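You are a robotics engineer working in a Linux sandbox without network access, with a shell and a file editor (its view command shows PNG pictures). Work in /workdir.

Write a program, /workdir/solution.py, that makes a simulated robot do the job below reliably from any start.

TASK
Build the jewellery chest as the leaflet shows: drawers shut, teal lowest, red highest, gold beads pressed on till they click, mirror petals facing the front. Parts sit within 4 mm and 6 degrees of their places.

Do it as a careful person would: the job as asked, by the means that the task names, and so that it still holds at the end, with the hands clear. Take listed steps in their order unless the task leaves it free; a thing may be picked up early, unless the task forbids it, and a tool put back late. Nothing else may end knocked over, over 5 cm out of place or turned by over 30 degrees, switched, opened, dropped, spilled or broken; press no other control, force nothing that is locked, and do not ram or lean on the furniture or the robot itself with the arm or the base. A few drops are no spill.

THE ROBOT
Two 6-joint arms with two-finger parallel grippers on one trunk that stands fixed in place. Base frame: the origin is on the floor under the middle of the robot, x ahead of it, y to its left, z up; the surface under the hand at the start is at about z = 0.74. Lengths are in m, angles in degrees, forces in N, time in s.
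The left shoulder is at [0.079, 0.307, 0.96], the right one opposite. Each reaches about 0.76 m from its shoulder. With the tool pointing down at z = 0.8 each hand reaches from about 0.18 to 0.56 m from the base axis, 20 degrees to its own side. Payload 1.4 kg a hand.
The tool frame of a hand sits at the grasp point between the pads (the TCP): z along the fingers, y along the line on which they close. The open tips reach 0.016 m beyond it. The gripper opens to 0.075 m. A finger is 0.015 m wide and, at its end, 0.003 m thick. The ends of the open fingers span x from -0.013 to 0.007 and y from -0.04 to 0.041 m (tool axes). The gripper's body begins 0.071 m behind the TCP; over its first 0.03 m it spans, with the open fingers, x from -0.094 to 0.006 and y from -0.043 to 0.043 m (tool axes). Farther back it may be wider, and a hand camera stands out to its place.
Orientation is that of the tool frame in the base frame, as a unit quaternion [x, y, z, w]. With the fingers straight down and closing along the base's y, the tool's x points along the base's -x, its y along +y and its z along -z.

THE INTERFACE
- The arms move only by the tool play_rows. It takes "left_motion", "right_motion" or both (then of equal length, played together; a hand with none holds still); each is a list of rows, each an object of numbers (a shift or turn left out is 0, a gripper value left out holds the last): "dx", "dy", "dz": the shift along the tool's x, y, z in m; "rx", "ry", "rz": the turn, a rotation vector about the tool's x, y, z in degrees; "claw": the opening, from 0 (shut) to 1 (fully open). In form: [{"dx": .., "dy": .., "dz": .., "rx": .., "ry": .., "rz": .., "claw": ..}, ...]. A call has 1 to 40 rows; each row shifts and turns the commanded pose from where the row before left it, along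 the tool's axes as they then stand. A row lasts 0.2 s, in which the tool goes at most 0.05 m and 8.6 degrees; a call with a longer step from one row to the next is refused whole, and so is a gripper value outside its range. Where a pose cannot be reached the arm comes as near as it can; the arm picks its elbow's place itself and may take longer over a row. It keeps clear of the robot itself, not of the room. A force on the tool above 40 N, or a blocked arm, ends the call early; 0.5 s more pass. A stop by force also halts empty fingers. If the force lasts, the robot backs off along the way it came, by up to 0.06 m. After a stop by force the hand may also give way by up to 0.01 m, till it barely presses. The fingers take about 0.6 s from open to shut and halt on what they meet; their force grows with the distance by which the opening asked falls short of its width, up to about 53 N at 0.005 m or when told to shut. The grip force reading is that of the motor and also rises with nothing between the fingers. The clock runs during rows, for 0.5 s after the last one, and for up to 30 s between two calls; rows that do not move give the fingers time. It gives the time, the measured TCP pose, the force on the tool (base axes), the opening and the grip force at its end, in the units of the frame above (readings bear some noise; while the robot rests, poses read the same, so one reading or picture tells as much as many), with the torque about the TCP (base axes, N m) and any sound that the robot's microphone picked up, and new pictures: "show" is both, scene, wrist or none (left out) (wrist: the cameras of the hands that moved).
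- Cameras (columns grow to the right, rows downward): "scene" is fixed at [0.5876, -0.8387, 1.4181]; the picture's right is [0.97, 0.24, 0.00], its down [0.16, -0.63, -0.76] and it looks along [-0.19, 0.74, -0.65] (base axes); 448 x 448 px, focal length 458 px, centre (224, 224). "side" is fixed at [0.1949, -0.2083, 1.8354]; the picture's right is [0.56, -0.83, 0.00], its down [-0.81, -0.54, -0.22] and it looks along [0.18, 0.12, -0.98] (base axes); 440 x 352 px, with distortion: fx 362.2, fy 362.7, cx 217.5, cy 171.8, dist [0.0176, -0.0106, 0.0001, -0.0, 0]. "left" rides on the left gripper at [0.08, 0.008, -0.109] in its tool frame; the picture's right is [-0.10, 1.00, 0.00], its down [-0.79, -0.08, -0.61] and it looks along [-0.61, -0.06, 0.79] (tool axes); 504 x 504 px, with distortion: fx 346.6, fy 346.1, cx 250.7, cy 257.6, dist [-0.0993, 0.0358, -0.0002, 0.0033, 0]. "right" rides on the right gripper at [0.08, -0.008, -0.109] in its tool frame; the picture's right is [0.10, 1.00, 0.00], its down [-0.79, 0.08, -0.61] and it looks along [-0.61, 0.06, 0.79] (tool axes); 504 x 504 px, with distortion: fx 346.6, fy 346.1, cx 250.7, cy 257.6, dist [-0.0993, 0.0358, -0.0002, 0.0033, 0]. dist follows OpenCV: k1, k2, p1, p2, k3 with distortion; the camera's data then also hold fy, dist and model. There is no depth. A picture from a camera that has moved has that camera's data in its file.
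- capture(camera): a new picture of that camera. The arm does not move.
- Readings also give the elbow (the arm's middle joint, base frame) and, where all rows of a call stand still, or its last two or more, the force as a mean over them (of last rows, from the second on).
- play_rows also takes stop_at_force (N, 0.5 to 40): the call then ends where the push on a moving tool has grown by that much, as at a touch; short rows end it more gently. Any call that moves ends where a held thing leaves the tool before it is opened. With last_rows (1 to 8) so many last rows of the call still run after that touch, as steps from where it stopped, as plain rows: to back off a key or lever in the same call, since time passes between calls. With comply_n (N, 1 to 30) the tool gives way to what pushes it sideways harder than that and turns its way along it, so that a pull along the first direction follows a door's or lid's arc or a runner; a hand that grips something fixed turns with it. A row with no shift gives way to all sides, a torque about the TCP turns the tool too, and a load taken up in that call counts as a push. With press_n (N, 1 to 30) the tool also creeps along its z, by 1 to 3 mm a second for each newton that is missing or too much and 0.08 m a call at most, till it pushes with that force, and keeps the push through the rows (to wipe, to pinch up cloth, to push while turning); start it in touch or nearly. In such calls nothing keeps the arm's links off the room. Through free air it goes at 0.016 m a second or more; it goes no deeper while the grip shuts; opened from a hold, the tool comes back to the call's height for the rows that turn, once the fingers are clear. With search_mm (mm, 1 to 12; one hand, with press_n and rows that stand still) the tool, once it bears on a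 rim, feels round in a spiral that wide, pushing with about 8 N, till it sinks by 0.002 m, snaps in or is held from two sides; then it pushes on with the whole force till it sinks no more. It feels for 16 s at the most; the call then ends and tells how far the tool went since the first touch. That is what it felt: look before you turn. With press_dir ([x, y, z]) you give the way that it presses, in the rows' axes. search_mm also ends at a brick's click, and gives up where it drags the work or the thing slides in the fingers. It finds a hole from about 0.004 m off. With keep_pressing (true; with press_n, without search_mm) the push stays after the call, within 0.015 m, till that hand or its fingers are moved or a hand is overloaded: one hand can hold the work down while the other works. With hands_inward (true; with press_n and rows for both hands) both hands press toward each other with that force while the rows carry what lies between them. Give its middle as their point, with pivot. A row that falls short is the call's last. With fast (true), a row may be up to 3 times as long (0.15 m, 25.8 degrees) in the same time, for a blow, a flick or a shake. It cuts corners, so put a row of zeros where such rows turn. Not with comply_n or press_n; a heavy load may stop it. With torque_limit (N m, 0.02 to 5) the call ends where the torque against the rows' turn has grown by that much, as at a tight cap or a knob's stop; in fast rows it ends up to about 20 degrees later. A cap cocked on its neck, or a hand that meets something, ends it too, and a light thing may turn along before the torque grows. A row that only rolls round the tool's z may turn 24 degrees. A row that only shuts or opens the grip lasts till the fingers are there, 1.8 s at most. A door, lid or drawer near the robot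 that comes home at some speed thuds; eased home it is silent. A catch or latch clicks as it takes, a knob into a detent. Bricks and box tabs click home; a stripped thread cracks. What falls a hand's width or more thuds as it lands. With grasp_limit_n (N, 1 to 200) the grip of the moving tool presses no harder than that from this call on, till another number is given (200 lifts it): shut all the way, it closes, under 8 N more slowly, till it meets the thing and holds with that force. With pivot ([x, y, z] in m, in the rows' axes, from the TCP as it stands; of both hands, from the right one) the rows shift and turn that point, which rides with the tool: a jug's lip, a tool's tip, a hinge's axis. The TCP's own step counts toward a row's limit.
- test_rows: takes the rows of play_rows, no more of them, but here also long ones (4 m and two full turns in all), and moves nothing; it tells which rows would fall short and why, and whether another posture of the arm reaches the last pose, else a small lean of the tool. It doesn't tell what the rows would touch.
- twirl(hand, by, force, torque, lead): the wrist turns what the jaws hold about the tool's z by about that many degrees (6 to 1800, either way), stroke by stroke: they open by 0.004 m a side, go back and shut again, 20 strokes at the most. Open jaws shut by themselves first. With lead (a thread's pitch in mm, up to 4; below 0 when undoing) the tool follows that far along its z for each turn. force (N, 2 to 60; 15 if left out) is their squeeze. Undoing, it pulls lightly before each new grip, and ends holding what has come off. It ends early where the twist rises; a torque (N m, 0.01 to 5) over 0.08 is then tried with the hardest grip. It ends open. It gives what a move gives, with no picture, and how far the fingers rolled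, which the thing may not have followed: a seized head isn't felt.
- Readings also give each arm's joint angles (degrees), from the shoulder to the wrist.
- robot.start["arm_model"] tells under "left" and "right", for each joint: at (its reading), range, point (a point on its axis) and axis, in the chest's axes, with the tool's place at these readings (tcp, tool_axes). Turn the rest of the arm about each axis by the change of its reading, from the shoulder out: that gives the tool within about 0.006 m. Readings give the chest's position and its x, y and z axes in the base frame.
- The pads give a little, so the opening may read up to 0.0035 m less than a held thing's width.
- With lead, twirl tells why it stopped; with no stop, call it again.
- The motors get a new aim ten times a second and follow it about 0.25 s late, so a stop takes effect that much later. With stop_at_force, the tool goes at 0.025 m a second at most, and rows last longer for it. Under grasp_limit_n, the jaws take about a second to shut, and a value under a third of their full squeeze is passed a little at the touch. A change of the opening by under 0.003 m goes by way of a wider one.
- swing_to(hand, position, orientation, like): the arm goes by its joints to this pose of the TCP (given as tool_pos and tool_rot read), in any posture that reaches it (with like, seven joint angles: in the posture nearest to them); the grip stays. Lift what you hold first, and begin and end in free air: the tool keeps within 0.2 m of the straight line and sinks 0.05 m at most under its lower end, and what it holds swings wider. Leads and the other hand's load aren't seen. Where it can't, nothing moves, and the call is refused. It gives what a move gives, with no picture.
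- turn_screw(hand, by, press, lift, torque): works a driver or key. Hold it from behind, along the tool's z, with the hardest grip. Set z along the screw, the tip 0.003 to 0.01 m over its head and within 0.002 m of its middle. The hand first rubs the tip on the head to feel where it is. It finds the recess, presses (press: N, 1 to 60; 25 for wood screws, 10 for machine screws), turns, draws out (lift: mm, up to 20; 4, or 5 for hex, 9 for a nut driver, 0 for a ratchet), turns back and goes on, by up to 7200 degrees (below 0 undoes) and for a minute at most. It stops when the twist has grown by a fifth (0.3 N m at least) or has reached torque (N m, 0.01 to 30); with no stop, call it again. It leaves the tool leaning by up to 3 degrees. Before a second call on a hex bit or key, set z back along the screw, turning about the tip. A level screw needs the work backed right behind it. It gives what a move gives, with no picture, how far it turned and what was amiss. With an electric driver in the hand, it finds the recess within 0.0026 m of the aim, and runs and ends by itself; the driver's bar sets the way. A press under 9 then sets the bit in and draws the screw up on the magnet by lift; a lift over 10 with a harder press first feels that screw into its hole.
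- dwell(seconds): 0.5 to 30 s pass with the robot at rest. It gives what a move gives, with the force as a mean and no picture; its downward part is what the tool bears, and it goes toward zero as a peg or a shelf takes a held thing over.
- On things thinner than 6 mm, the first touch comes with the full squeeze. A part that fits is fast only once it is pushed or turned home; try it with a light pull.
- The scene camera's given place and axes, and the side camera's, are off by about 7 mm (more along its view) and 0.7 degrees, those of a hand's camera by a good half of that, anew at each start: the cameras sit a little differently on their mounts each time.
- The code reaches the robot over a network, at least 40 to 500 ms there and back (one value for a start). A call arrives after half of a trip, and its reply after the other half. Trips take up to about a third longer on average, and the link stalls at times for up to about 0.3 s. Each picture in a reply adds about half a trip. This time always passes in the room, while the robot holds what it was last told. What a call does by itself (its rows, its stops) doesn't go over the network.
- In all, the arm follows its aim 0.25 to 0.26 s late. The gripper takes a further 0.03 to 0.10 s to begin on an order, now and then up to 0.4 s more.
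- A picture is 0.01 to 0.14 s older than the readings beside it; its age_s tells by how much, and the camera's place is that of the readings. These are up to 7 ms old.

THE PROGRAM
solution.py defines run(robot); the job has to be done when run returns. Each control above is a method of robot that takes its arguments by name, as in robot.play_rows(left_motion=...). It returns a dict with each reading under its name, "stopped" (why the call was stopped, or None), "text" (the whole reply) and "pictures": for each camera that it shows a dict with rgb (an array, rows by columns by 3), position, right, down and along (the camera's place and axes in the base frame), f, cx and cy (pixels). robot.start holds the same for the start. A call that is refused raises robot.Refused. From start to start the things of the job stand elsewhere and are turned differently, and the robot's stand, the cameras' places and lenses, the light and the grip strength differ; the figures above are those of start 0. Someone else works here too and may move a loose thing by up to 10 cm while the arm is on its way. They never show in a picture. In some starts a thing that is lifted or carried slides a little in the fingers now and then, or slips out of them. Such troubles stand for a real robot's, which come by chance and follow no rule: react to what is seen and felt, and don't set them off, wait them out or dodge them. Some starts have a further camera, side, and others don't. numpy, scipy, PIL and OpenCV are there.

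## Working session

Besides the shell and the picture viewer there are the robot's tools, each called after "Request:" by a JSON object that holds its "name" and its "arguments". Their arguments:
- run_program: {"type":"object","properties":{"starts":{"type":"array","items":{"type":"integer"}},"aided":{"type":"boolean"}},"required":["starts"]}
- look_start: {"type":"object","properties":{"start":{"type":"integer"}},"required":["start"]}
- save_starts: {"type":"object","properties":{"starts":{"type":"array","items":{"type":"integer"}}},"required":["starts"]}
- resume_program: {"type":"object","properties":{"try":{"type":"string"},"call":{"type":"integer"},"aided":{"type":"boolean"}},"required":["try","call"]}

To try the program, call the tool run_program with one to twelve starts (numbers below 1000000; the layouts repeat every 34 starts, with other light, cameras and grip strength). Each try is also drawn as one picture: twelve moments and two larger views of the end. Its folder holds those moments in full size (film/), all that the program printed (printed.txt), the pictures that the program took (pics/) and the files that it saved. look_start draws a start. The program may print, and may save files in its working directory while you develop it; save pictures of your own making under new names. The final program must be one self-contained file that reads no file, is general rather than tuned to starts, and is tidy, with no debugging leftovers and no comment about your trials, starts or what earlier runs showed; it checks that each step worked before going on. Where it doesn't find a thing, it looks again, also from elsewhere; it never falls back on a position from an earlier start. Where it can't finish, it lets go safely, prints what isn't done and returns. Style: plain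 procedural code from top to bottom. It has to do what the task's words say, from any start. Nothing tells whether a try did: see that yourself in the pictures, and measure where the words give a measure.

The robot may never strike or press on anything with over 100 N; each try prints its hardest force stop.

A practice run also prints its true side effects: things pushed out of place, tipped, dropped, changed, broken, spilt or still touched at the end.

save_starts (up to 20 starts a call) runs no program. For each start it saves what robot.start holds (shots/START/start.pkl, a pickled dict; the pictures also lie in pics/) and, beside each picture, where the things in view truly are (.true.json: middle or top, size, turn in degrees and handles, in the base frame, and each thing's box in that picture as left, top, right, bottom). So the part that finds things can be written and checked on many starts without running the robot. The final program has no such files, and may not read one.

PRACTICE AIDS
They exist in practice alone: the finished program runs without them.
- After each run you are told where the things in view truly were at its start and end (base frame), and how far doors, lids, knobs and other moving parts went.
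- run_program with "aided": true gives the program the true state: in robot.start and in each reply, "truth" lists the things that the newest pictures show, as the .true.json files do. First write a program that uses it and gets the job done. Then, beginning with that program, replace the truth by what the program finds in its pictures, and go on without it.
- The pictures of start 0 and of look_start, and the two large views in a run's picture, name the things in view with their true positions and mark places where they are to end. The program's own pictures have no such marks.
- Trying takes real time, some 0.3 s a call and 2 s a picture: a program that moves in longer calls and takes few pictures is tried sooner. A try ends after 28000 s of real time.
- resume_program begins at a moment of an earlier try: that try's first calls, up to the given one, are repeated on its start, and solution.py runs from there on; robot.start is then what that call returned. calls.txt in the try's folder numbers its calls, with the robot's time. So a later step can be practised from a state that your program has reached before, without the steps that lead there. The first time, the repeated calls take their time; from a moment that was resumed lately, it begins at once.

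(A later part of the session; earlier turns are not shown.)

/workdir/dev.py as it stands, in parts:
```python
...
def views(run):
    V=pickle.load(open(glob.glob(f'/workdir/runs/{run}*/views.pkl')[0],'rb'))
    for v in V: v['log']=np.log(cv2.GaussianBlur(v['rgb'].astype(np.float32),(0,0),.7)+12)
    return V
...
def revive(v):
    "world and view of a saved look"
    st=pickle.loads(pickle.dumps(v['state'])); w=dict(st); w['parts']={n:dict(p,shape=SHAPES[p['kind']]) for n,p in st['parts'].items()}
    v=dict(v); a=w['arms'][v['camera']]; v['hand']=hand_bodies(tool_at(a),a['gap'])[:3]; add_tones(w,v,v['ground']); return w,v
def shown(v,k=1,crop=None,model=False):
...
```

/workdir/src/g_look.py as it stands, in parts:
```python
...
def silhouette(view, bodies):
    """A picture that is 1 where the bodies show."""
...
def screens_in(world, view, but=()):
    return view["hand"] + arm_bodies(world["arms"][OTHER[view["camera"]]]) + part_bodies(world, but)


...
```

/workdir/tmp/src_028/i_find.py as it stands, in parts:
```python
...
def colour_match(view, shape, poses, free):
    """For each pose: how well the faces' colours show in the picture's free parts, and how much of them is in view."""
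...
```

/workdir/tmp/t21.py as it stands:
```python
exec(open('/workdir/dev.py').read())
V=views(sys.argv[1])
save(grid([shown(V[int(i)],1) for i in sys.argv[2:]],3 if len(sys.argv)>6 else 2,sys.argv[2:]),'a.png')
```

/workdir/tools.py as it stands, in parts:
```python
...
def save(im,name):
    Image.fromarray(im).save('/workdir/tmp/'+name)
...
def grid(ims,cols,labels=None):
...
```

Request:
{"name": "run_program", "arguments": {"starts": [34,36,41,42], "aided": false}}

```text
start 34: the program ran to its end; ended at 498 s after 189 calls; force stops 0; side effects: none; picture: runs/030_start34/film.png
truly, at the start (base frame, m): chest side panel middle [0.53, -0.019, 0.816], turned 0.0 degrees; chest side panel middle [0.53, 0.039, 0.816], turned 0.0 degrees; chest back panel middle [0.53, 0.101, 0.816], turned 0.0 degrees; marble chest top middle [0.409, 0.253, 0.759], turned -28.0 degrees; teal chest drawer middle [0.403, -0.315, 0.765], turned -90.0 degrees; purple chest drawer middle [0.533, -0.315, 0.765], turned -90.0 degrees; red chest drawer middle [0.533, -0.445, 0.765], turned -90.0 degrees; tall crest petal middle [0.391, -0.016, 0.791], turned 0.0 degrees; short crest petal middle [0.39, 0.042, 0.779], turned 0.0 degrees; short crest petal middle [0.39, 0.1, 0.779], turned 0.0 degrees; gold drawer bead middle [0.395, -0.415, 0.755], turned -90.0 degrees; gold drawer bead middle [0.389, -0.456, 0.755], turned -73.0 degrees; gold drawer bead middle [0.395, -0.515, 0.755], turned -90.0 degrees; grey project board middle [0.455, -0.15, 0.753], turned -90.0 degrees; marble chest plinth middle [0.503, -0.15, 0.759], turned -90.0 degrees
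truly, at the end (base frame, m): chest side panel middle [0.505, -0.11, 0.82], turned 0.0 degrees; chest side panel middle [0.505, -0.19, 0.82], turned 180.0 degrees; chest back panel middle [0.54, -0.15, 0.82], turned -90.0 degrees; marble chest top middle [0.409, 0.253, 0.759], turned -28.0 degrees; teal chest drawer middle [0.403, -0.315, 0.765], turned -90.0 degrees; purple chest drawer middle [0.533, -0.315, 0.765], turned -90.0 degrees; red chest drawer middle [0.533, -0.445, 0.765], turned -90.0 degrees; tall crest petal middle [0.391, -0.016, 0.791], turned 0.0 degrees; short crest petal middle [0.39, 0.042, 0.779], turned 0.0 degrees; short crest petal middle [0.39, 0.1, 0.779], turned 0.0 degrees; gold drawer bead middle [0.395, -0.415, 0.755], turned -90.0 degrees; gold drawer bead middle [0.389, -0.456, 0.755], turned -72.0 degrees; gold drawer bead middle [0.395, -0.515, 0.755], turned -90.0 degrees
Not done: back panel

start 36: the program ran to its end; ended at 1006 s after 416 calls; force stops 0; side effects: none; picture: runs/030_start36/film.png
truly, at the start (base frame, m): chest side panel middle [0.53, 0.031, 0.816], turned 0.0 degrees; chest side panel middle [0.53, 0.089, 0.816], turned 0.0 degrees; chest back panel middle [0.53, 0.151, 0.816], turned 0.0 degrees; marble chest top middle [0.501, 0.281, 0.759], turned -125.0 degrees; teal chest drawer middle [0.403, -0.265, 0.765], turned -90.0 degrees; purple chest drawer middle [0.533, -0.265, 0.765], turned -90.0 degrees; red chest drawer middle [0.533, -0.395, 0.765], turned -90.0 degrees; tall crest petal middle [0.391, 0.034, 0.791], turned 0.0 degrees; short crest petal middle [0.39, 0.092, 0.779], turned 0.0 degrees; short crest petal middle [0.39, 0.15, 0.779], turned 0.0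 degrees; gold drawer bead middle [0.395, -0.365, 0.755], turned -90.0 degrees; gold drawer bead middle [0.395, -0.415, 0.755], turned -90.0 degrees; gold drawer bead middle [0.38, -0.446, 0.755], turned 0.0 degrees; grey project board middle [0.455, -0.1, 0.753], turned -90.0 degrees; marble chest plinth middle [0.503, -0.1, 0.759], turned -90.0 degrees
truly, at the end (base frame, m): chest side panel middle [0.431, -0.017, 0.761], turned -37.0 degrees; chest side panel middle [0.492, -0.192, 0.796], turned -178.0 degrees; chest back panel middle [0.545, -0.098, 0.821], turned 90.0 degrees; marble chest top middle [0.497, -0.101, 0.845], turned -90.0 degrees; teal chest drawer middle [0.484, -0.13, 0.787], turned -49.0 degrees; purple chest drawer middle [0.495, -0.101, 0.817], turned -88.0 degrees; red chest drawer middle [0.533, -0.395, 0.765], turned -90.0 degrees; tall crest petal middle [0.391, 0.034, 0.791], turned 0.0 degrees; short crest petal middle [0.39, 0.092, 0.779], turned 0.0 degrees; short crest petal middle [0.39, 0.15, 0.779], turned 0.0 degrees; gold drawer bead middle [0.395, -0.365, 0.755], turned -90.0 degrees; gold drawer bead middle [0.395, -0.415, 0.755], turned -90.0 degrees; gold drawer bead middle [0.38, -0.446, 0.755], turned 0.0 degrees
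Not done: purple drawer

start 41: the program ran to its end; ended at 961 s after 386 calls; force stops 0; side effects: none; picture: runs/030_start41/film.png
truly, at the start (base frame, m): chest side panel middle [0.53, 0.081, 0.816], turned 0.0 degrees; chest side panel middle [0.53, 0.139, 0.816], turned 0.0 degrees; chest back panel middle [0.53, 0.201, 0.816], turned 0.0 degrees; marble chest top middle [0.431, 0.351, 0.759], turned -119.0 degrees; teal chest drawer middle [0.403, -0.215, 0.765], turned -90.0 degrees; purple chest drawer middle [0.533, -0.215, 0.765], turned -90.0 degrees; red chest drawer middle [0.533, -0.345, 0.765], turned -90.0 degrees; tall crest petal middle [0.391, 0.084, 0.791], turned 0.0 degrees; short crest petal middle [0.39, 0.142, 0.779], turned 0.0 degrees; short crest petal middle [0.39, 0.2, 0.779], turned 0.0 degrees; gold drawer bead middle [0.407, -0.305, 0.755], turned -28.0 degrees; gold drawer bead middle [0.395, -0.365, 0.755], turned -90.0 degrees; gold drawer bead middle [0.395, -0.415, 0.755], turned -90.0 degrees; grey project board middle [0.455, -0.05, 0.753], turned -90.0 degrees; marble chest plinth middle [0.503, -0.05, 0.759], turned -90.0 degrees
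truly, at the end (base frame, m): chest side panel middle [0.452, 0.052, 0.772], turned -84.0 degrees; chest side panel middle [0.446, -0.146, 0.76], turned -163.0 degrees; chest back panel middle [0.544, -0.05, 0.82], turned -90.0 degrees; marble chest top middle [0.53, -0.022, 0.817], turned -90.0 degrees; teal chest drawer middle [0.471, -0.036, 0.787], turned -89.0 degrees; purple chest drawer middle [0.477, -0.048, 0.816], turned -90.0 degrees; red chest drawer middle [0.533, -0.345, 0.765], turned -90.0 degrees; tall crest petal middle [0.391, 0.089, 0.791], turned 0.0 degrees; short crest petal middle [0.39, 0.142, 0.779], turned 0.0 degrees; short crest petal middle [0.39, 0.2, 0.779], turned 0.0 degrees; gold drawer bead middle [0.407, -0.305, 0.755], turned -28.0 degrees; gold drawer bead middle [0.395, -0.365, 0.755], turned -90.0 degrees; gold drawer bead middle [0.395, -0.415, 0.755], turned -90.0 degrees
Not done: purple drawer

start 42: the program ran to its end; ended at 714 s after 286 calls; force stops 0; side effects: chest drawer is still touched; picture: runs/030_start42/film.png
truly, at the start (base frame, m): chest side panel middle [0.53, 0.082, 0.816], turned 0.0 degrees; chest side panel middle [0.53, 0.14, 0.816], turned 0.0 degrees; chest back panel middle [0.53, 0.201, 0.816], turned 0.0 degrees; marble chest top middle [0.489, 0.364, 0.759], turned 26.0 degrees; teal chest drawer middle [0.403, -0.215, 0.765], turned -90.0 degrees; purple chest drawer middle [0.533, -0.215, 0.765], turned -90.0 degrees; red chest drawer middle [0.533, -0.345, 0.765], turned -90.0 degrees; tall crest petal middle [0.391, 0.084, 0.791], turned 0.0 degrees; short crest petal middle [0.39, 0.142, 0.779], turned 0.0 degrees; short crest petal middle [0.39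, 0.2, 0.779], turned 0.0 degrees; gold drawer bead middle [0.38, -0.3, 0.755], turned -124.0 degrees; gold drawer bead middle [0.395, -0.365, 0.755], turned -90.0 degrees; gold drawer bead middle [0.395, -0.415, 0.755], turned -90.0 degrees; grey project board middle [0.455, -0.05, 0.753], turned -90.0 degrees; marble chest plinth middle [0.503, -0.05, 0.759], turned -90.0 degrees
truly, at the end (base frame, m): chest side panel middle [0.506, -0.01, 0.82], turned 0.0 degrees; chest side panel middle [0.506, -0.09, 0.82], turned -180.0 degrees; chest back panel middle [0.541, -0.05, 0.82], turned 90.0 degrees; marble chest top middle [0.507, -0.05, 0.889], turned -90.0 degrees; teal chest drawer middle [0.345, 0.422, 1.096], turned -67.0 degrees; purple chest drawer middle [0.533, -0.215, 0.765], turned -90.0 degrees; red chest drawer middle [0.533, -0.345, 0.765], turned -90.0 degrees; tall crest petal middle [0.391, 0.084, 0.791], turned 0.0 degrees; short crest petal middle [0.39, 0.142, 0.779], turned 0.0 degrees; short crest petal middle [0.39, 0.2, 0.779], turned 0.0 degrees; gold drawer bead middle [0.38, -0.3, 0.755], turned -124.0 degrees; gold drawer bead middle [0.395, -0.365, 0.755], turned -90.0 degrees; gold drawer bead middle [0.395, -0.415, 0.755], turned -90.0 degrees
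Not done: teal drawer
```

```bash
cd /workdir; cat tmp/blind1.txt | cut -c1-200; ./lg 030_start34 "===== back" 70
```

```text
7 [503. -50. 748.] [-443.   50.  212.] robot 761s looks 70 cpu {'travel': 54, 'viewpoint': 24, 'plan': 26}

24 [503.  50. 748.] [-443.  -50.  212.] robot 707s looks 66 cpu {'travel': 47, 'viewpoint': 25, 'plan': 22}

4 [ 553. -150.  748.] [-493.  150.  212.] robot 708s looks 63 cpu {'travel': 42, 'viewpoint': 21, 'plan': 18}
   top                ok l[18 3 30] r[-19 45 6] l[-37 0 6] 2s | look_aslant FAILED
   tall petal         NOT DONE plan FAILED
23 [553. -50. 748.] [-493.   50.  212.] robot 657s looks 62 cpu {'travel': 37, 'viewpoint': 27, 'plan': 16}
   first short petal  NOT DONE plan FAILED
12 [553. 100. 748.] [-493. -100.  212.] robot 629s looks 58 cpu {'travel': 32, 'viewpoint': 21, 'plan': 13}
   first short petal  NOT DONE plan FAILED
   tall petal         NOT DONE plan FAILED
225 ===== back panel
225 plan back panel 2.7s [('right', 0, 0, 95, -0.9, 0.0, -0.5, 5), ('left', -24, 0, 14, 0.0, 0.0, 1.0, 5), ('right', 0, 0, 95, 0.5
225 > pick back panel
 247 look#21 r  [-0.3 2.1 -1.1 0 0 -0.1]
 247 fit 21 back [0.6 0.6 0.1 0.3 0.3 -0.1] 0.96
  252 claw right 0.00 -> 4.40
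254 > hand_over back panel
 264 look#22 l  [-0.5 -0.8 0.9 0 -0.1 0]
 264 fit 22 back [-2 -1.6 -0.2 0.2 -0.2 0] 0.87
 271 look#23 l  [0.6 -0.4 -0.7 0.1 0 0]
 271 fit 23 back [0.6 -0.4 0.4 0.1 0.3 0.2] 0.75
  276 claw left 0.00 -> 4.10
  278 claw right 26.40 -> 26.10
287 > hand_over back panel
 296 look#24 r  [-0.5 -0.4 1.7 0.1 0 -0.1]
 296 fit 24 back [2 1.1 -1.2 -0.3 -0.5 0.1] 0.93
 305 look#25 r  [-0.7 -0.7 0.1 0.1 -0.2 -0.3]
 305 fit 25 back [0.3 0.6 0.1 0.3 0.4 0] 0.89
  310 claw right 0.00 -> 4.20
  312 claw left 26.00 -> 26.20
321 > put back panel T[37 0 22 0 0 90]
 341 > take_aim back panel T[37 0 22 0 0 90]
  348 look#26 l  [-0.4 0.2 -0.8 0 0.1 0]
  348 look#27 r  [1 -2.3 -0.4 0.1 0.1 -0.1]
  348 fit 27 plinth [0.9 0.4 0.1 -0.1 0 0.3] 0.69
  348 fit 26 plinth [-0.1 0 -0.1 0 -0.1 -0.5] 0.67
  348 fit 27 26 back [-0.5 2.7 0 1.1 0 -0.2] 0.77
 360 > peck back panel T[37 0 22 0 0 90] arr
  362 stroke r [1.9 1 -1.1 0.3 -0.7 0]  tip [3.3 1.7 -1.1]
  362 > rub right [0 0 -1] -3
  367 stroke r [-3.8 -0.7 -1.3 0.2 0.3 -0.6]  tip [-4.4 -0.3 -1.3]
  367 > rub right [0 0 -1] -3
  373 stroke r [-3.8 0.1 -1 0.4 1.2 -0.6]  tip [-6.1 0.9 -0.9]
  373 > rub right [0 0 -1] -3
  378 stroke r [-1.2 -0.1 -0.9 0.4 1.6 -0.3]  tip [-4.3 0.7 -0.9]
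  378 > rub right [0 0 -1] -3
  381 pecked [-3.8 0 13.6 0.6 1.4 -0.8]
 381 < peck False 
 389 > take_aim back panel T[37 0 22 0 0 90]
  397 look#28 l  [0 -0.6 -0.4 0.1 -0.1 0.1]
  397 look#29 r  [0.7 -0.8 0.1 0 0.2 0]
  397 fit 29 plinth [0.4 -0.2 0.1 -0.1 -0.1 0.3] 0.61
  397 fit 28 plinth [-0.6 -0.4 0 0 -0.1 0.2] 0.68
  397 fit 29 28 back [0.1 -1.3 -0.3 -0.6 -0.1 0.2] 0.91
 404 > peck back panel T[37 0 22 0 0 90] arr
  407 stroke r [0 0.6 -6.7 -0.1 0.1 0.1]  tip [-0.2 0.4 -6.7]
  407 pecked [-0.2 0.4 8.3 -0.1 0.1 0.1]
 407 > drive back panel T[37 0 22 0 0 90]
  407 shove 10.28
  408   push [0 -0.1 -3.3 -0.1 0.1 0] lead [-1.6 0.4 -9 -0.4 0.5 -0.2] F [1.8, -0.4, 0.5]
  408   push [0.4 0.1 -7.2 -0.1 0.2 0.1] lead [-2.1 0.2 -8.4 -0.4 0.3 -0.3] F [-0.1, 0.2, -0.5]
  409   push [0.2 0.6 -8.4 -0.1 0.1 0] lead [-2.1 -0.4 -11.3 -0.4 0.4 -0.3] F [5.6, -0.1, 3.9]
  410   push [0.1 -0.2 -9.1 -0.1 -0.1 0] lead [-2.3 0.2 -15.7 -0.3 0.5 -0.2] F [2.0, 0.5, 6.6]
  411   push [0 -0.2 -9 -0.1 -0.2 -0.1] lead [-2.3 0.3 -17.6 -0.3 0.7 -0.1] F [2.6, 0.6, 5.7]
  413 claw right 26.20 -> 26.30
416 > seat back panel T[37 0 22 0 0 90]
 416 look#30 l  [-0.3 -0.4 -0.5 0 0 0.1]
 416 fit 30 plinth [-0.3 0.2 -0.2 0 0 -0.2] 0.93
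 416 fit 30 back [0 -0.1 -1.6 0 -0.3 0] 1.00
 432 look#31 r  [-0.7 0.6 -1.1 0 0.1 0.1]
 432 fit 31 plinth [-0.2 0.2 -0.1 0 -0.1 -0.5] 0.83
 432 fit 31 back [-0.1 0 -1.8 0.1 -0.5 0.1] 1.00
 447 look#32 l  [-2.8 -1.7 -0.9 0.1 -0.1 -0.1]
 447 fit 32 plinth [0.3 0.1 -0.1 0 -0.1 -0.4] 0.91
 447 fit 32 back [0 0 -1.7 0 -0.1 0] 1.00
 447 inspect None [0 0 1.2 0 0 0]
447 < seat False cpu 9.5
447 > find back panel
 461 look#33 r  [0.1 -0.8 0.5 0 -0.2 -0.2]
 461 fit 33 back [-0.3 -0.5 -0.1 0.2 -0.1 0.7] 0.83
```

```bash
cd /workdir && W=150 ./lg 030_start41 "===== teal" 130
```

```text
570 ===== teal drawer
570 plan teal drawer 0.9s [('right', 22, -38, 33, -0.3, 0.0, -0.9, 3), ('left', -22, 0, 19, 0.8, 0.0, -0.6, 6)]
570 > pick teal drawer
 588 look#40 r  [1.1 0.8 -0.3 -0.2 -0.2 0.1]
 588 fit 40 teal [0.4 0.1 0.4 0 -0.4 -0.2] 0.89
  598 claw right 0.00 -> 2.00
600 > hand_over teal drawer
 610 look#41 l  [1.5 4.4 0.9 0 0.2 0.1]
 610 fit 41 teal [-0.7 -0.1 0.7 2.1 1.2 1.1] 0.84
 623 look#42 l  [-2.5 0.7 1.6 0.1 0 -0.1]
 623 fit 42 teal [0.5 1.1 0.7 0.5 1.3 0.1] 0.94
  629 claw left 0.00 -> 4.50
  632 claw right 24.00 -> 24.00
638 > put teal drawer T[-36.5 0 22 0 0 0]
 651 > take_aim teal drawer T[-36.5 0 22 0 0 0]
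  656 look#43 r  [0.5 -1.2 -0.9 0.1 0.2 0]
  656 look#44 l  [-1.7 -1.2 -0.4 0 0.1 -0.1]
  656 fit 44 plinth [0 -0.4 0 0.1 0 -0.1] 0.96
  656 fit 43 plinth [0.6 -0.1 0.1 0 0 0.3] 0.76
  656 fit 44 43 teal [1.8 -0.5 -0.5 -0.7 -3.1 -0.3] 0.67
 665 > peck teal drawer T[-36.5 0 22 0 0 0] arr
  666 stroke l [8.7 1 0.2 0.2 0.1 0]  tip [8.7 1 0.1]
  666 pecked [-57.8 1 0.2 0.2 0.1 0]
 666 > drive teal drawer T[-36.5 0 22 0 0 0]
  666 shove 42.84
  667   push [5.2 0.8 -0.3 -0.1 0 -0.1] lead [2.6 -3.7 -0.4 -0.3 -0.1 -0.2] F [-0.6, 0.9, 0.3]
  668   push [10.5 0.4 0.2 -0.2 -0.1 -0.1] lead [2.7 -3.6 -0.8 -0.2 0 -0.1] F [-0.3, 0.9, -0.3]
  669   push [15.5 -1.3 -0.2 -0.1 -0.1 -0.1] lead [2.9 -2 -0.6 -0.2 0.1 -0.1] F [-0.1, 0.1, -0.8]
  670   push [20.3 0.7 -0.3 -0.1 0 0] lead [3.1 -3.3 -0.4 -0.2 0 -0.2] F [-1.4, 1.3, 0.9]
  671   push [25.6 -0.4 -0.1 -0.1 -0.1 0.1] lead [2.6 -2.4 -0.6 -0.1 0.1 -0.3] F [-1.6, 0.6, 0.5]
  672   push [31 -1.3 -0.1 0.1 0 0.1] lead [2.6 -1.3 -0.6 -0.3 0.1 -0.3] F [-1.8, 4.5, 0.3]
  673   push [35.7 -0.3 -0.1 0.1 0 0.1] lead [3.2 -1.7 -0.6 -0.3 0.1 -0.3] F [-1.8, 2.8, 1.2]
  674   push [40 0.5 -0.1 0 0.1 -0.1] lead [3.7 -2.3 -0.6 -0.3 -0.1 -0.2] F [-0.4, 0.7, 1.5]
  675   push [44.3 0.4 0.1 0.1 0 0.1] lead [3.5 -2.3 -0.8 -0.4 0 -0.3] F [-0.3, 0.7, -0.4]
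  677 claw left 26.50 -> 26.30
680 > seat teal drawer T[-36.5 0 22 0 0 0]
 680 look#45 r  [0.5 -0.5 0.4 0 0.2 0]
 680 fit 45 plinth [0.6 -0.1 0.1 0 0 0.3] 0.78
 680 fit 45 teal [1.1 0.1 0.2 0 0.2 0] 0.82
 680 inspect 13.04 [-13 0.1 0.2 0 0.2 0]
 680 > press teal drawer
  691 look#46 l  [-1.4 -1 -0.3 -0.1 0 -0.2]
  693 shove 21.04
  694   push [4.3 -0.1 0.1 0 0 0] lead [3.7 -2.4 -0.5 -0.4 -0.2 -0.3] F [0.2, 2.2, 0.6]
  695   push [9.2 -1.1 0.8 -0.2 0 0] lead [3.1 -1.4 -1.3 -0.2 -0.2 -0.3] F [-0.1, 2.0, 0.4]
  696   push [14.5 -0.1 -0.5 -0.1 0 0.1] lead [2.7 -1.8 -0.3 -0.2 -0.2 -0.4] F [-0.7, 0.9, 0.2]
  696   push [18.2 -0.5 -0.7 0 0.1 -0.3] lead [4.2 -1.3 0 -0.2 -0.3 -0.1] F [-2.7, 1.4, 1.1]
  697   push [18.6 -0.3 -0.8 0.4 0.2 -0.4] lead [7.6 -1.2 0.3 -0.7 -0.5 0.2] F [-3.4, 1.8, 1.2]
  698   push [19.1 0.1 -1 0.8 0.2 -0.7] lead [11.5 -1.3 0.8 -1.2 -0.6 0.6] F [-5.7, 1.6, 2.8]
  699   push [19.3 0.1 -1 1 0.5 -0.7] lead [12.8 -1.3 1.1 -1.7 -0.9 0.9] F [-6.2, 2.8, 2.5]
 710 look#47 l  [0.7 1.3 0.2 0 0.1 0.1]
 710 fit 47 plinth [1 0.6 0.1 0 0.1 0.2] 0.72
 710 fit 47 teal [-0.1 0.2 -0.3 0 -0.4 -2.2] 0.86
 710 inspect 1.11 [-1.1 0.2 -0.3 0 -0.4 -2.2]
710 ===== purple drawer
710 plan purple drawer 0.6s [('right', -21, 0, 22, 0.6, 0.0, -0.8, 6)]
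710 > pick purple drawer
 725 look#48 r  [-0.8 2.1 -0.8 0.1 -0.1 0.2]
 725 fit 48 purple [0.7 -0.1 0 0.3 -0.3 0.7] 0.79
  734 claw right 0.00 -> 4.40
735 > put purple drawer T[-36.5 0 58 0 0 0]
 745 > take_aim purple drawer T[-36.5 0 58 0 0 0]
  752 look#49 l  [0.8 1.2 0.1 -0.1 0.1 0]
  752 look#50 r  [-1.8 0.4 -0.7 0 0 0.3]
  752 fit 50 plinth [0.1 0.5 -0.1 0 -0.1 -0.4] 0.95
  752 fit 49 plinth [1 0.9 0.1 0 0.1 -0.6] 0.82
  752 fit 50 49 purple [0.3 0.2 -0.4 0.2 2.1 0.6] 0.78
 764 > peck purple drawer T[-36.5 0 58 0 0 0] arr
  766 stroke r [7.2 -1.1 1 -0.1 0.2 0.2]  tip [7.2 -0.8 0.7]
  766 pecked [-59.4 -1.1 0.9 -0.1 0.2 0.2]
 766 > drive purple drawer T[-36.5 0 58 0 0 0]
  766 shove 44.39
  767   push [4.3 -0.3 0.7 0.1 0 -0.1] lead [4.4 3.1 -0.7 0.3 -0.3 0.4] F [-0.7, -0.6, -0.7]
  768   push [8 -0.3 -0.2 -0.2 0.3 0.2] lead [1.8 0.1 -2.1 -0.2 0.3 0.2] F [-1.6, -1.5, -0.6]
  769   push [11.6 -0.6 0.1 -0.2 0.3 0.2] lead [1.9 0.4 -2.4 -0.1 0.2 0.1] F [0.4, -0.2, 1.2]
  770   push [13.6 -0.8 0.1 -0.2 0.3 0.3] lead [3.4 0.8 -2.5 -0.1 0.1 -0.1] F [-1.2, 0.2, 0.7]
  771   push [18.9 -0.1 0.5 0.1 0.2 -0.1] lead [4.1 0.3 -3.1 -0.3 0.1 0.2] F [-1.3, -0.4, -0.2]
  772   push [21.8 -0.1 -0.1 -0.1 0.2 0] lead [5.5 0.4 -2.8 -0.1 0 0.1] F [-0.4, -0.2, 0.9]
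  773   push [24 -0.3 -0.4 -0.2 0.1 -0.1] lead [5.2 0.6 -2.5 0 0.1 0.2] F [-1.8, -0.7, 0.2]
  774   push [27.2 0.3 -0.2 -0.1 0 -0.2] lead [3 0.1 -2.5 0 0.1 0.3] F [-1.7, -0.1, 0.5]
  774   push [29.7 0.3 -0.5 -0.2 -0.1 -0.1] lead [2.8 0 -2.2 0.1 0.1 0.3] F [-1.7, -0.3, 0.6]
  775   push [31.2 -0.6 -0.3 0.1 0.1 0.2] lead [3.7 0.7 -2.3 -0.1 0.1 0.1] F [-0.5, -0.1, -0.2]
  776   push [36.8 -0.2 -0.4 0.1 0.1 0] lead [3.7 0.4 -2.2 -0.1 0 0.1] F [-2.4, -1.2, 0.5]
  777   push [40.6 -0.3 -0.2 0.1 0 0] lead [4.4 0.6 -2.3 -0.2 0.1 0.1] F [-0.9, 0.0, 0.3]
  778   push [43.9 0.1 -0.5 0 -0.1 -0.1] lead [3.9 0.3 -2 -0.2 0.2 0.3] F [-2.2, -0.7, 0.3]
  779   push [47.6 -0.1 -0.4 0 -0.1 -0.1] lead [2.5 0.4 -2 -0.2 0.3 0.3] F [-1.3, -0.2, -0.5]
  782 claw right 26.50 -> 26.40
784 > seat purple drawer T[-36.5 0 58 0 0 0]
 784 look#51 l  [0.2 1 -0.1 -0.2 0.1 0.2]
 784 fit 51 plinth [0.9 1.1 0.1 0 0.1 -0.7] 0.85
 784 fit 51 purple [0.5 0 -0.1 1.1 0.2 -0.3] 0.85
 784 inspect 11.65 [-11.6 0 -0.1 1.1 0.2 -0.3]
 784 > press purple drawer
  800 look#52 l  [-1 -1.4 -0.3 0 0 0]
  802 shove 19.65
  803   push [5.4 -0.1 -0.9 0 -0.1 0] lead [2.5 -2.3 0.8 -0.3 0 -0.3] F [-0.6, 1.0, 1.1]
  804   push [10.3 -0.2 -0.2 -0.1 -0.1 -0.1] lead [3 -2.1 0.4 -0.2 0 -0.2] F [-0.3, 0.8, 0.0]
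  805   push [16 -0.2 0.7 -0.2 -0.1 -0.1] lead [2.1 -1.9 -0.5 0 0 -0.1] F [-0.4, 0.5, 0.4]
  806   push [19.3 -1.9 2.5 -0.2 -0.5 -0.2] lead [4.5 0 -2.5 0 0.5 0] F [-2.6, 0.3, 1.0]
  807   push [20.9 -2.2 2.7 0.1 -0.3 -0.2] lead [6.3 1.1 -3.8 -0.2 0.4 0.1] F [-4.6, 2.0, 1.7]
 819 !! None ["left hand out of reach, approached as far as the arm can: row 38 (row 38: the arm can't take that pose from this posture; short by 0.00
 819 travel FAILED left
 830 look#53 r  [0.4 -0.7 0.4 0 0 0]
 830 fit 53 plinth [1.2 0.4 0.2 0 0.1 -0.8] 0.57
 830 fit 53 purple [0.4 0 0.2 -0.1 0.9 0.7] 0.82
 830 inspect None [-1 0 0 0 0 0]
830 < seat False cpu 7.6
830 > find purple drawer
 837 look#54 r  [-0.2 1.1 0 -0.1 0.1 0.1]
 837 fit 54 purple [1.7 0.8 -0.1 -0.4 1.5 -0.1] 0.78
837 plan purple drawer 0.7s [('left', -22, 0, 18, 0.9, 0.0, -0.5, 6)]
837 > pick purple drawer
 854 look#55 l  [-0.7 -1.4 -0.1 0 0 -0.1]
 854 fit 55 purple [0.6 0.2 0.4 0.3 -0.1 -0.3] 0.76
  858 claw left 0.00 -> 4.50
860 > put purple drawer T[-36.5 0 58 0 0 0]
 874 > take_aim purple drawer T[-36.5 0 58 0 0 0]
  881 look#56 r  [1.2 -0.7 0.6 0 0.2 0]
  881 look#57 l  [-1 -1.1 -0.6 0.1 -0.2 0]
  881 fit 57 plinth [-0.7 0.2 -0.4 0 -0.1 0] 0.43
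  881 fit 56 plinth [-1.7 0.1 0 0 -0.1 -0.1] 0.30
  881 fit 57 56 purple [0.6 -0.2 0.3 -1 0 0.2] 0.76
 899 > peck purple drawer T[-36.5 0 58 0 0 0] arr
  901 stroke l [9.6 -1.4 0.1 -0.3 -0.2 -0.1]  tip [9.6 -1.5 0.4]
  901 pecked [-56.9 -1.5 0.2 -0.3 -0.2 -0.1]
 901 > drive purple drawer T[-36.5 0 58 0 0 0]
  901 shove 41.88
  902   push [6 1.2 -1.3 0 0 0] lead [1.8 -4.2 0.9 -0.4 -0.1 -0.3] F [0.7, -1.3, 0.2]
  903   push [11.7 -0.3 -0.5 -0.2 -0.1 0] lead [2.1 -3.1 0.6 -0.2 0 -0.3] F [-0.9, 1.1, 0.2]
  904   push [17.4 0 -0.1 -0.2 0.1 0] lead [2.2 -3.2 0.3 -0.1 -0.1 -0.3] F [-0.2, 0.0, -0.3]
```

```bash
cd /workdir && W=150 ./lg 030_start36 "===== purple" 200 | grep -v '  push' | head -50; W=150 ./lg 030_start42 "===== teal" 200 | grep -v '  push' | head -40; grep -h '!!' runs/030*/log.txt | cut -c1-420
```

```text
655 ===== purple drawer
655 plan purple drawer 0.6s [('right', -21, 0, 22, 0.6, 0.0, -0.8, 6)]
655 > pick purple drawer
 669 look#43 r  [-0.4 1.5 -0.9 -0.1 0 0.1]
 669 fit 43 purple [0.3 -0.4 0.2 -0.1 0.3 -0.3] 0.76
  674 claw right 0.00 -> 4.50
676 > put purple drawer T[-36.5 0 58 0 0 0]
 687 > take_aim purple drawer T[-36.5 0 58 0 0 0]
  693 look#44 l  [1.5 1.2 0.9 0 0.1 0.1]
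  693 look#45 r  [-1.3 0.6 -0.7 0.1 0 0.2]
  693 fit 45 plinth [0.1 0.2 -0.1 0 0 -0.5] 0.97
  693 fit 44 plinth [1.4 0.6 0.1 0 0.2 0.5] 0.73
  693 fit 45 44 purple [1.4 0.2 -0.6 -0.1 0.9 0.2] 0.60
 703 > peck purple drawer T[-36.5 0 58 0 0 0] arr
  704 stroke r [5.4 -1.3 -2.3 -0.3 0.8 0.1]  tip [5.3 -1.2 -3.5]
  704 pecked [-61.4 -1.4 -2.6 -0.3 0.8 0.1]
 704 > drive purple drawer T[-36.5 0 58 0 0 0]
  704 shove 46.43
  707 > rub right [1 0 0] 0
  710 shove 45.70
  712 > rub right [1 0 0] 0
  715 shove 45.12
  718 > rub right [1 0 0] 0
 721 < drive False 
 725 > take_aim purple drawer T[-36.5 0 58 0 0 0]
  731 look#46 l  [1 1.1 0.6 -0.1 -0.1 0.1]
  731 look#47 r  [-0.9 0.7 -0.5 0 0 0.2]
  731 fit 47 plinth [-0.3 -0.1 0 0 0 -0.4] 0.92
  731 fit 46 plinth [1 0.8 -0.1 -0.1 0.1 -0.1] 0.82
  731 fit 47 46 purple [2.7 0.3 1.6 1.4 -8.4 0.3] 0.70
 744 > peck purple drawer T[-36.5 0 58 0 0 0] arr
  746 stroke r [9.4 -0.5 0 -0.2 0.1 0.2]  tip [9.4 -0.2 0]
  746 pecked [-57.1 -0.5 0 -0.2 0.1 0.2]
 746 > drive purple drawer T[-36.5 0 58 0 0 0]
  746 shove 42.13
  748 > rub right [1 0 0] 0
  751 shove 25.17
  757 claw right 26.40 -> 26.40
760 > seat purple drawer T[-36.5 0 58 0 0 0]
 768 look#48 r  [0.4 -0.7 0.2 0 0.1 0]
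 768 fit 48 plinth [0.7 -0.4 0 0 0 0] 0.63
 768 fit 48 purple [-0.5 0.2 0.4 -0.6 0.2 -0.9] 0.70
 768 inspect 12.02 [-12 0.2 0.4 -0.6 0.2 -0.9]
 768 > press purple drawer
  786 look#49 l  [-1.8 -1.4 -0.3 -0.1 0 0]
  790 shove 20.02
 805 look#50 l  [0.8 1.3 0.2 -0.1 0 0]
 805 fit 50 plinth [0.8 1.1 0 0 0.1 0] 0.75
 805 fit 50 purple [0.9 -0.1 0.6 -0.1 1.2 0.3] 0.78
 817 look#51 r  [-0.3 -0.5 -0.1 0 0 -0.1]
576 ===== teal drawer
576 plan teal drawer 1.1s [('right', 22, -38, 33, -0.3, 0.0, -0.9, 3), ('left', -22, 0, 19, 0.8, 0.0, -0.6, 6)]
576 > pick teal drawer
 592 look#43 r  [0.7 0.7 0 -0.2 -0.1 0.1]
 592 fit 43 teal [0.5 0.2 0.2 -0.2 -0.2 0.1] 0.75
  602 claw right 0.00 -> 2.20
604 > hand_over teal drawer
 614 look#44 l  [0.3 0.7 3.8 0.1 0.1 0.2]
 614 fit 44 teal [-1.3 -0.4 1.1 1.9 1.3 2.4] 0.86
 625 look#45 l UNPLACED None
 625 fit 45 teal [2.8 2 -0.8 -0.5 1.2 0.2] 0.78
  634 claw left 0.00 -> 4.50
  636 claw right 24.20 -> 24.20
642 > put teal drawer T[-36.5 0 22 0 0 0]
 662 > take_aim teal drawer T[-36.5 0 22 0 0 0]
  668 look#46 r  [1.1 -2 -0.2 0 0.2 0]
  668 look#47 l  [-2 -0.7 -0.8 0 0 -0.2]
  668 fit 47 plinth [0 -0.6 0 0 0 0.2] 0.92
  668 fit 46 plinth [0.8 -0.2 0.1 -0.1 0 0] 0.63
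  668 fit 47 46 teal [1.1 -0.8 -0.4 0.3 -2.3 0] 0.61
687 < put False cpu 4.4
687 plan teal drawer 0.1s [('left', -23, 1, 21, 0.8, -0.0, -0.6, 4)]
687 > put teal drawer T[-36.5 0 22 0 0 0]
694 < put False 
694 plan teal drawer 0.1s [('left', -23, 1, 21, 0.8, -0.0, -0.6, 4)]
694 > put teal drawer T[-36.5 0 22 0 0 0]
700 < put False 
 819 !! None ["left hand out of reach, approached as far as the arm can: row 38 (row 38: the arm can't take that pose from this posture; short by 0.005 m and 6.0 degrees)"]
```

```bash
cd /workdir && cat > tmp/t30.py <<'E'
exec(open('/workdir/dev.py').read())
ims=[];lab=[]
for run,i,name in zip(sys.argv[1::3],sys.argv[2::3],sys.argv[3::3]):
    v0=views(run)[int(i)]; w,v=revive(v0); name=[n for n in w['parts'] if n.startswith(name)][0]; p=w['parts'][name]
    cam,bodies=v0['fits'][-1]; v['pose']=cam; T=bodies[0][1]
    scr=screens_in(w,v,[name]); free=1-silhouette(v,scr)
    print(run,i,name,colour_match(v,p['shape'],T[None],free),v0['ground'])
    ims.append(shown(v0,1)); lab.append(run+' '+i)
    L=v['like']; ims.append((255*np.clip(np.dstack([L['card']+L['red'],L['marble']+L['teal'],L['purple']+L['teal']]),0,1)*(.4+.6*free[...,None])).astype(np.uint8)); lab.append('')
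save(grid(ims,4,lab),'a.png')
E
python tmp/t30.py 030_start34 30 back 030_start34 31 back 030_start34 32 back 030_start41 53 purple
```

```text
030_start34 30 back panel (array([0.24]), array([0.44])) [4.69 4.71 4.7 ]
030_start34 31 back panel (array([0.33]), array([0.7])) [4.88 4.93 4.96]
030_start34 32 back panel (array([0.12]), array([0.61])) [4.7  4.72 4.71]
030_start41 53 purple drawer (array([0.19]), array([0.04])) [4.62 4.65 4.63]
```

View /workdir/tmp/a.png

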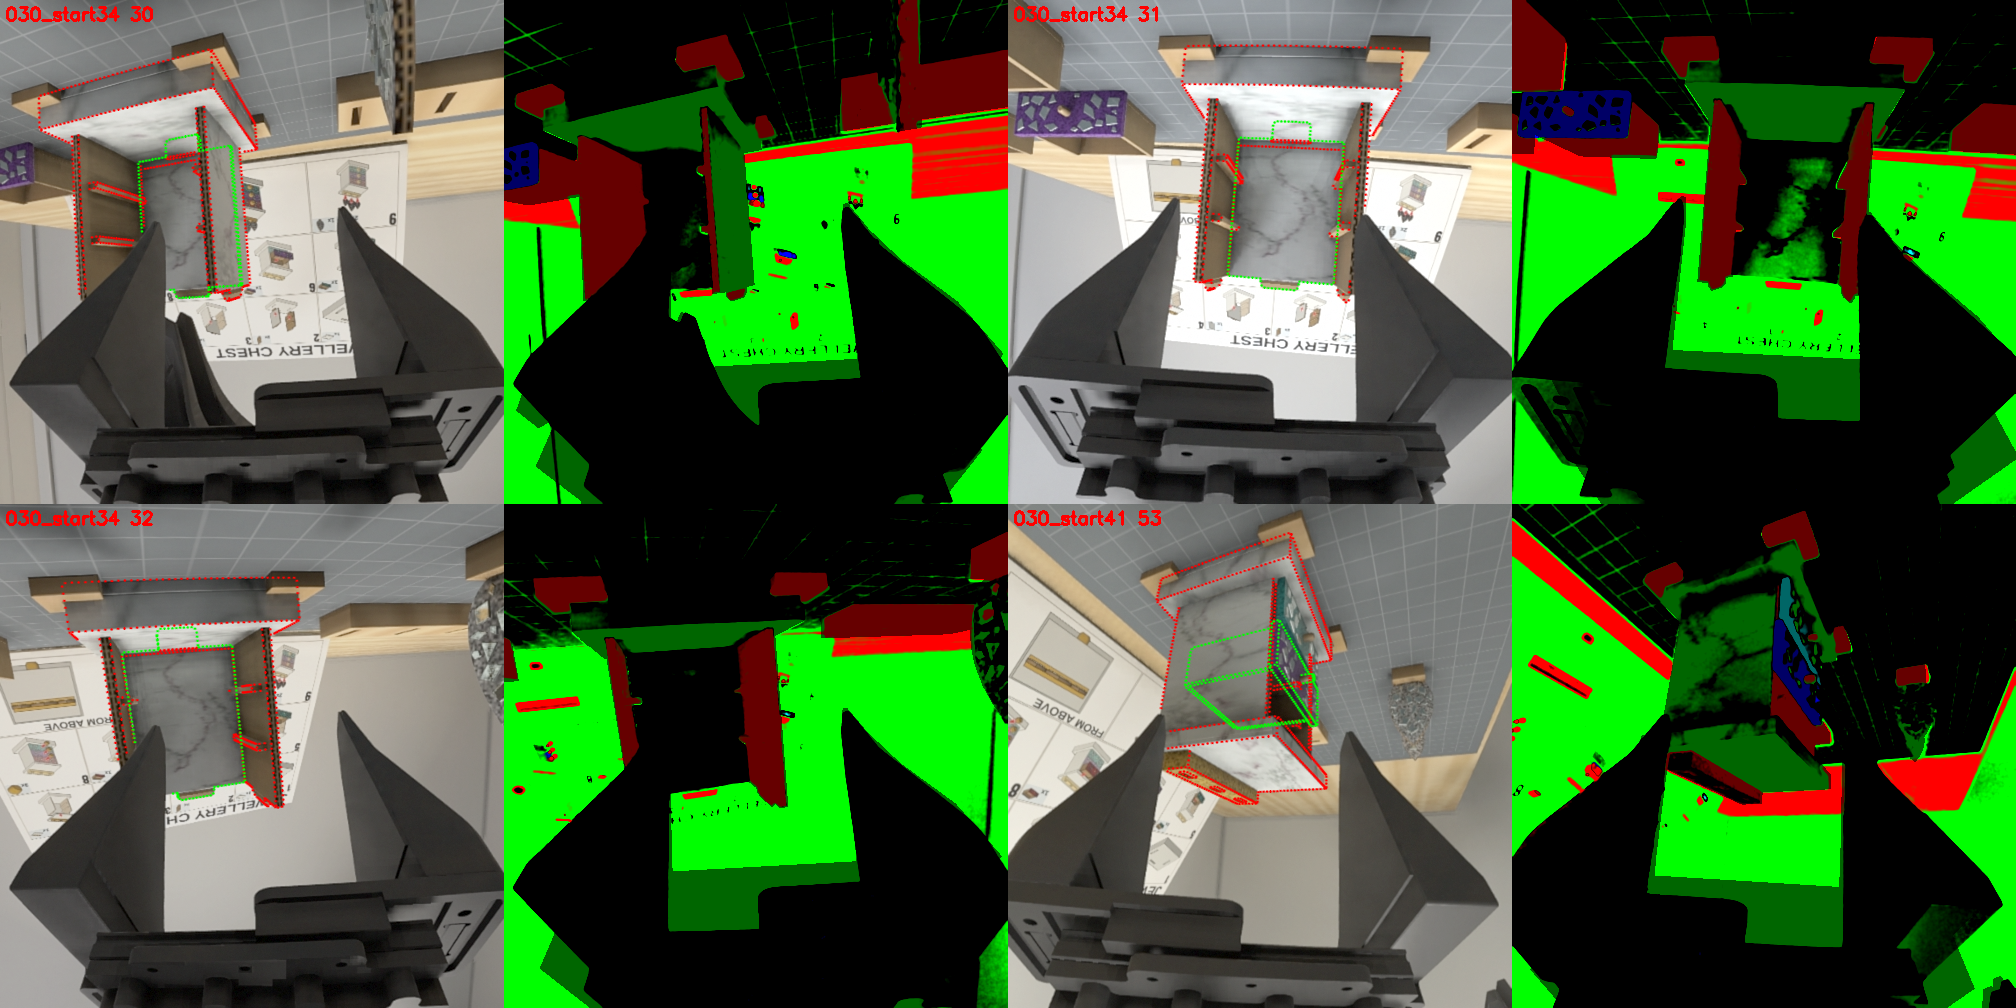

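```bash
cd /workdir && awk '/put teal/{on=1} on' runs/030_start42/log.txt | cut -c1-140 | head -32; awk '/put purple/{on=1} on' runs/030_start36/log.txt | cut -c1-140 | head -32; python tmp/t21.py 030_start36 44 45 46 47
```

```text
642 > put teal drawer T[-36.5 0 22 0 0 0]
 658 stroke l [1.7 -1.9 2.2 -0.4 -0.1 0] 
 660 stroke l [-2.2 2.5 -3.2 0.7 0.2 0.1] 
 662 stroke l [-0.2 1.3 -0.7 -0.1 0.3 -0.1] 
 662 > take_aim teal drawer T[-36.5 0 22 0 0 0]
  668 look#46 r  [1.1 -2 -0.2 0 0.2 0]
  668 look#47 l  [-2 -0.7 -0.8 0 0 -0.2]
  668 fit 47 plinth [0 -0.6 0 0 0 0.2] 0.92
  668 fit 46 plinth [0.8 -0.2 0.1 -0.1 0 0] 0.63
  668 fit 47 46 teal [1.1 -0.8 -0.4 0.3 -2.3 0] 0.61
 678 stroke l [-10.8 3.9 -4.4 2.1 1 -0.6] 
 680 stroke l [-9.6 5.4 -5.6 2.2 1.7 -0.8] 
 681 stroke l [-9.3 5.4 -7.4 1.7 1.6 -0.9] 
 686 stroke l [15.5 -5.5 7 -2.7 -1.8 1.2] 
687 < put False cpu 4.4
687 plan teal drawer 0.1s [('left', -23, 1, 21, 0.8, -0.0, -0.6, 4)]
687 > put teal drawer T[-36.5 0 22 0 0 0]
 692 stroke l [15.4 -4.3 6.3 -3.1 -1.8 1.4] 
694 < put False 
694 plan teal drawer 0.1s [('left', -23, 1, 21, 0.8, -0.0, -0.6, 4)]
694 > put teal drawer T[-36.5 0 22 0 0 0]
 698 stroke l [16 -4.8 7.8 -3.1 -1.9 1] 
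700 < put False 
676 > put purple drawer T[-36.5 0 58 0 0 0]
 687 stroke r [-0.6 -0.6 -1.3 0.2 0.1 -0.1] 
 687 > take_aim purple drawer T[-36.5 0 58 0 0 0]
  693 look#44 l  [1.5 1.2 0.9 0 0.1 0.1]
  693 look#45 r  [-1.3 0.6 -0.7 0.1 0 0.2]
  693 fit 45 plinth [0.1 0.2 -0.1 0 0 -0.5] 0.97
  693 fit 44 plinth [1.4 0.6 0.1 0 0.2 0.5] 0.73
  693 fit 45 44 purple [1.4 0.2 -0.6 -0.1 0.9 0.2] 0.60
 701 stroke r [-1.1 -0.6 -0.7 0 -0.1 -0.1] 
 703 stroke r [0.8 0.3 -0.4 0 0.2 0] 
 703 > peck purple drawer T[-36.5 0 58 0 0 0] arr
  704 stroke r [5.4 -1.3 -2.3 -0.3 0.8 0.1]  tip [5.3 -1.2 -3.5]
  704 pecked [-61.4 -1.4 -2.6 -0.3 0.8 0.1]
 704 > drive purple drawer T[-36.5 0 58 0 0 0]
  704 shove 46.43
  705   push [0.8 -0.5 0.6 -0.4 0.6 0.4] lead [4.7 0.2 -2.3 0.1 0 0] F [-4.1, -1.3, 2.9]
  706   push [1.6 -0.9 1.1 -0.7 1.3 0.7] lead [8.7 0.7 -3.2 0.6 -0.9 -0.6] F [-5.4, -1.1, 3.3]
  707   push [1.7 -0.8 0.7 -0.6 1.4 0.8] lead [10.3 0.9 -3.2 0.7 -1.6 -0.9] F [-4.5, -0.3, 4.3]
  707 > rub right [1 0 0] 0
  710 shove 45.70
  711   push [0.2 -0.8 0.7 -0.3 1 0.5] lead [5.2 0.5 -2.4 0.1 -0.4 -0.2] F [-3.3, -0.8, 1.9]
  712   push [0.8 -0.8 0.8 -0.5 1.4 0.6] lead [8.9 0.7 -2.9 0.4 -1.2 -0.5] F [-4.3, 0.8, 3.2]
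  712   push [0.7 -0.5 -0.1 -0.5 1.3 0.7] lead [10.5 0.7 -2.3 0.6 -1.7 -0.8] F [-5.0, 0.1, 5.0]
  712 > rub right [1 0 0] 0
  715 shove 45.12
  716   push [0 -0.2 1.3 -0.5 0.9 0.3] lead [5.5 -0.2 -3 0.3 -0.3 0] F [-3.9, -1.3, 1.5]
  717   push [0.5 -0.1 1.5 -0.6 1.2 0.4] lead [8.9 -0.3 -3.8 0.5 -0.9 -0.2] F [-6.2, -1.1, 4.5]
  718   push [0.6 0 1.2 -0.6 1.2 0.4] lead [10.3 -0.4 -4.1 0.7 -1.4 -0.4] F [-6.6, -0.2, 5.3]
  718 > rub right [1 0 0] 0
 721 < drive False 
 725 stroke r [0.5 -0.4 0 -0.2 0.2 0.1] 
 725 > take_aim purple drawer T[-36.5 0 58 0 0 0]
```

View /workdir/tmp/a.png

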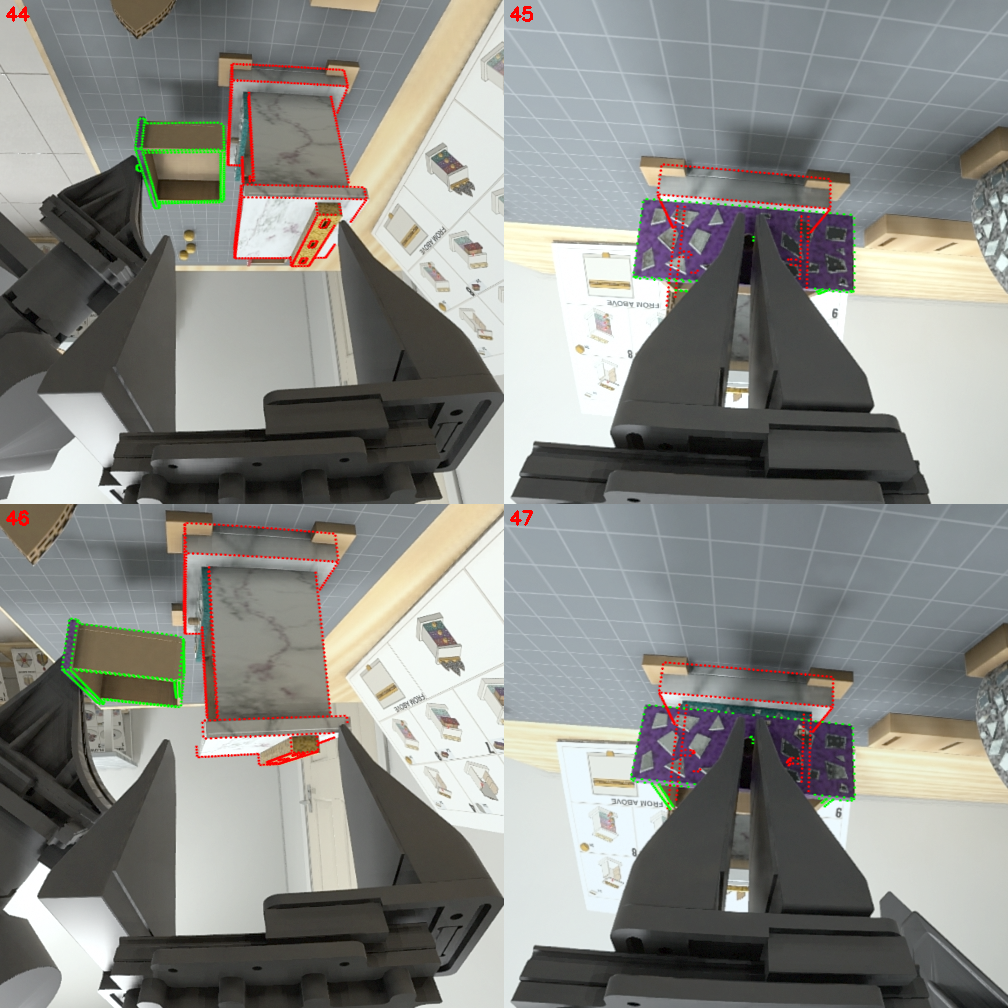

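```bash
cd /workdir && ls -la --time-style=full-iso runs/030_start34 runs/030_start36 | cut -c24-; ls -la --time-style=full-iso runs/030_start36/pics | awk 'NR%16==4' | cut -c24-; cat runs/030_start36/printed.txt | head; ls -la --time-style=full-iso runs/030_start4[12]/film.png runs/029*/film.png solution.py | cut -c24-
```

```text
nt     4096 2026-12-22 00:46:07.620217833 +0000 .
nt     4096 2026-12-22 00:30:33.080185625 +0000 ..
nt     3930 1970-01-01 00:00:00.000000000 +0000 calls.txt
nt    75282 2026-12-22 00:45:42.548216969 +0000 check.pkl
nt     4096 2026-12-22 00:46:07.564217831 +0000 film
nt  1142777 1970-01-01 00:00:00.000000000 +0000 film.png
nt    10749 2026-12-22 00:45:35.924216741 +0000 log.txt
nt     4096 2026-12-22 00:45:35.101919484 +0000 pics
nt       21 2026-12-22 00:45:35.924216741 +0000 printed.txt
nt    95688 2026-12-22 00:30:32.536113045 +0000 solution.py
nt 29251852 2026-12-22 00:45:42.536216969 +0000 views.pkl



nt     4096 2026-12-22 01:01:37.912249895 +0000 .
nt     4096 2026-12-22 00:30:33.080185625 +0000 ..
nt     8867 1970-01-01 00:00:00.000000000 +0000 calls.txt
nt   176381 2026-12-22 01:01:05.164248767 +0000 check.pkl
nt     4096 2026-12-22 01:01:37.792249891 +0000 film
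nt  1148446 1970-01-01 00:00:00.000000000 +0000 film.png
nt    25047 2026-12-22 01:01:00.784248616 +0000 log.txt
nt     4096 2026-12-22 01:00:58.992609899 +0000 pics
nt       24 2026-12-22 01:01:00.784248616 +0000 printed.txt
nt    95688 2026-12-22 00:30:33.031356955 +0000 solution.py
nt 52656282 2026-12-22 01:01:05.148248766 +0000 views.pkl
t    275 1970-01-01 00:00:00.000000000 +0000 000_left.json
t    278 1970-01-01 00:00:00.000000000 +0000 018_left.json
t    279 1970-01-01 00:00:00.000000000 +0000 052_left.json
t    278 1970-01-01 00:00:00.000000000 +0000 126_right.json
t    275 1970-01-01 00:00:00.000000000 +0000 197_right.json
t    277 1970-01-01 00:00:00.000000000 +0000 251_left.json
t    277 1970-01-01 00:00:00.000000000 +0000 326_left.json
t    278 1970-01-01 00:00:00.000000000 +0000 391_right.json
t    278 1970-01-01 00:00:00.000000000 +0000 441_left.json
Not done: purple drawer
t 1197117 1970-01-01 00:00:00.000000000 +0000 runs/029_start0/film.png
t 1175411 1970-01-01 00:00:00.000000000 +0000 runs/030_start41/film.png
t 1189987 1970-01-01 00:00:00.000000000 +0000 runs/030_start42/film.png
t   95688 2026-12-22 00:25:52.136175942 +0000 solution.py
```

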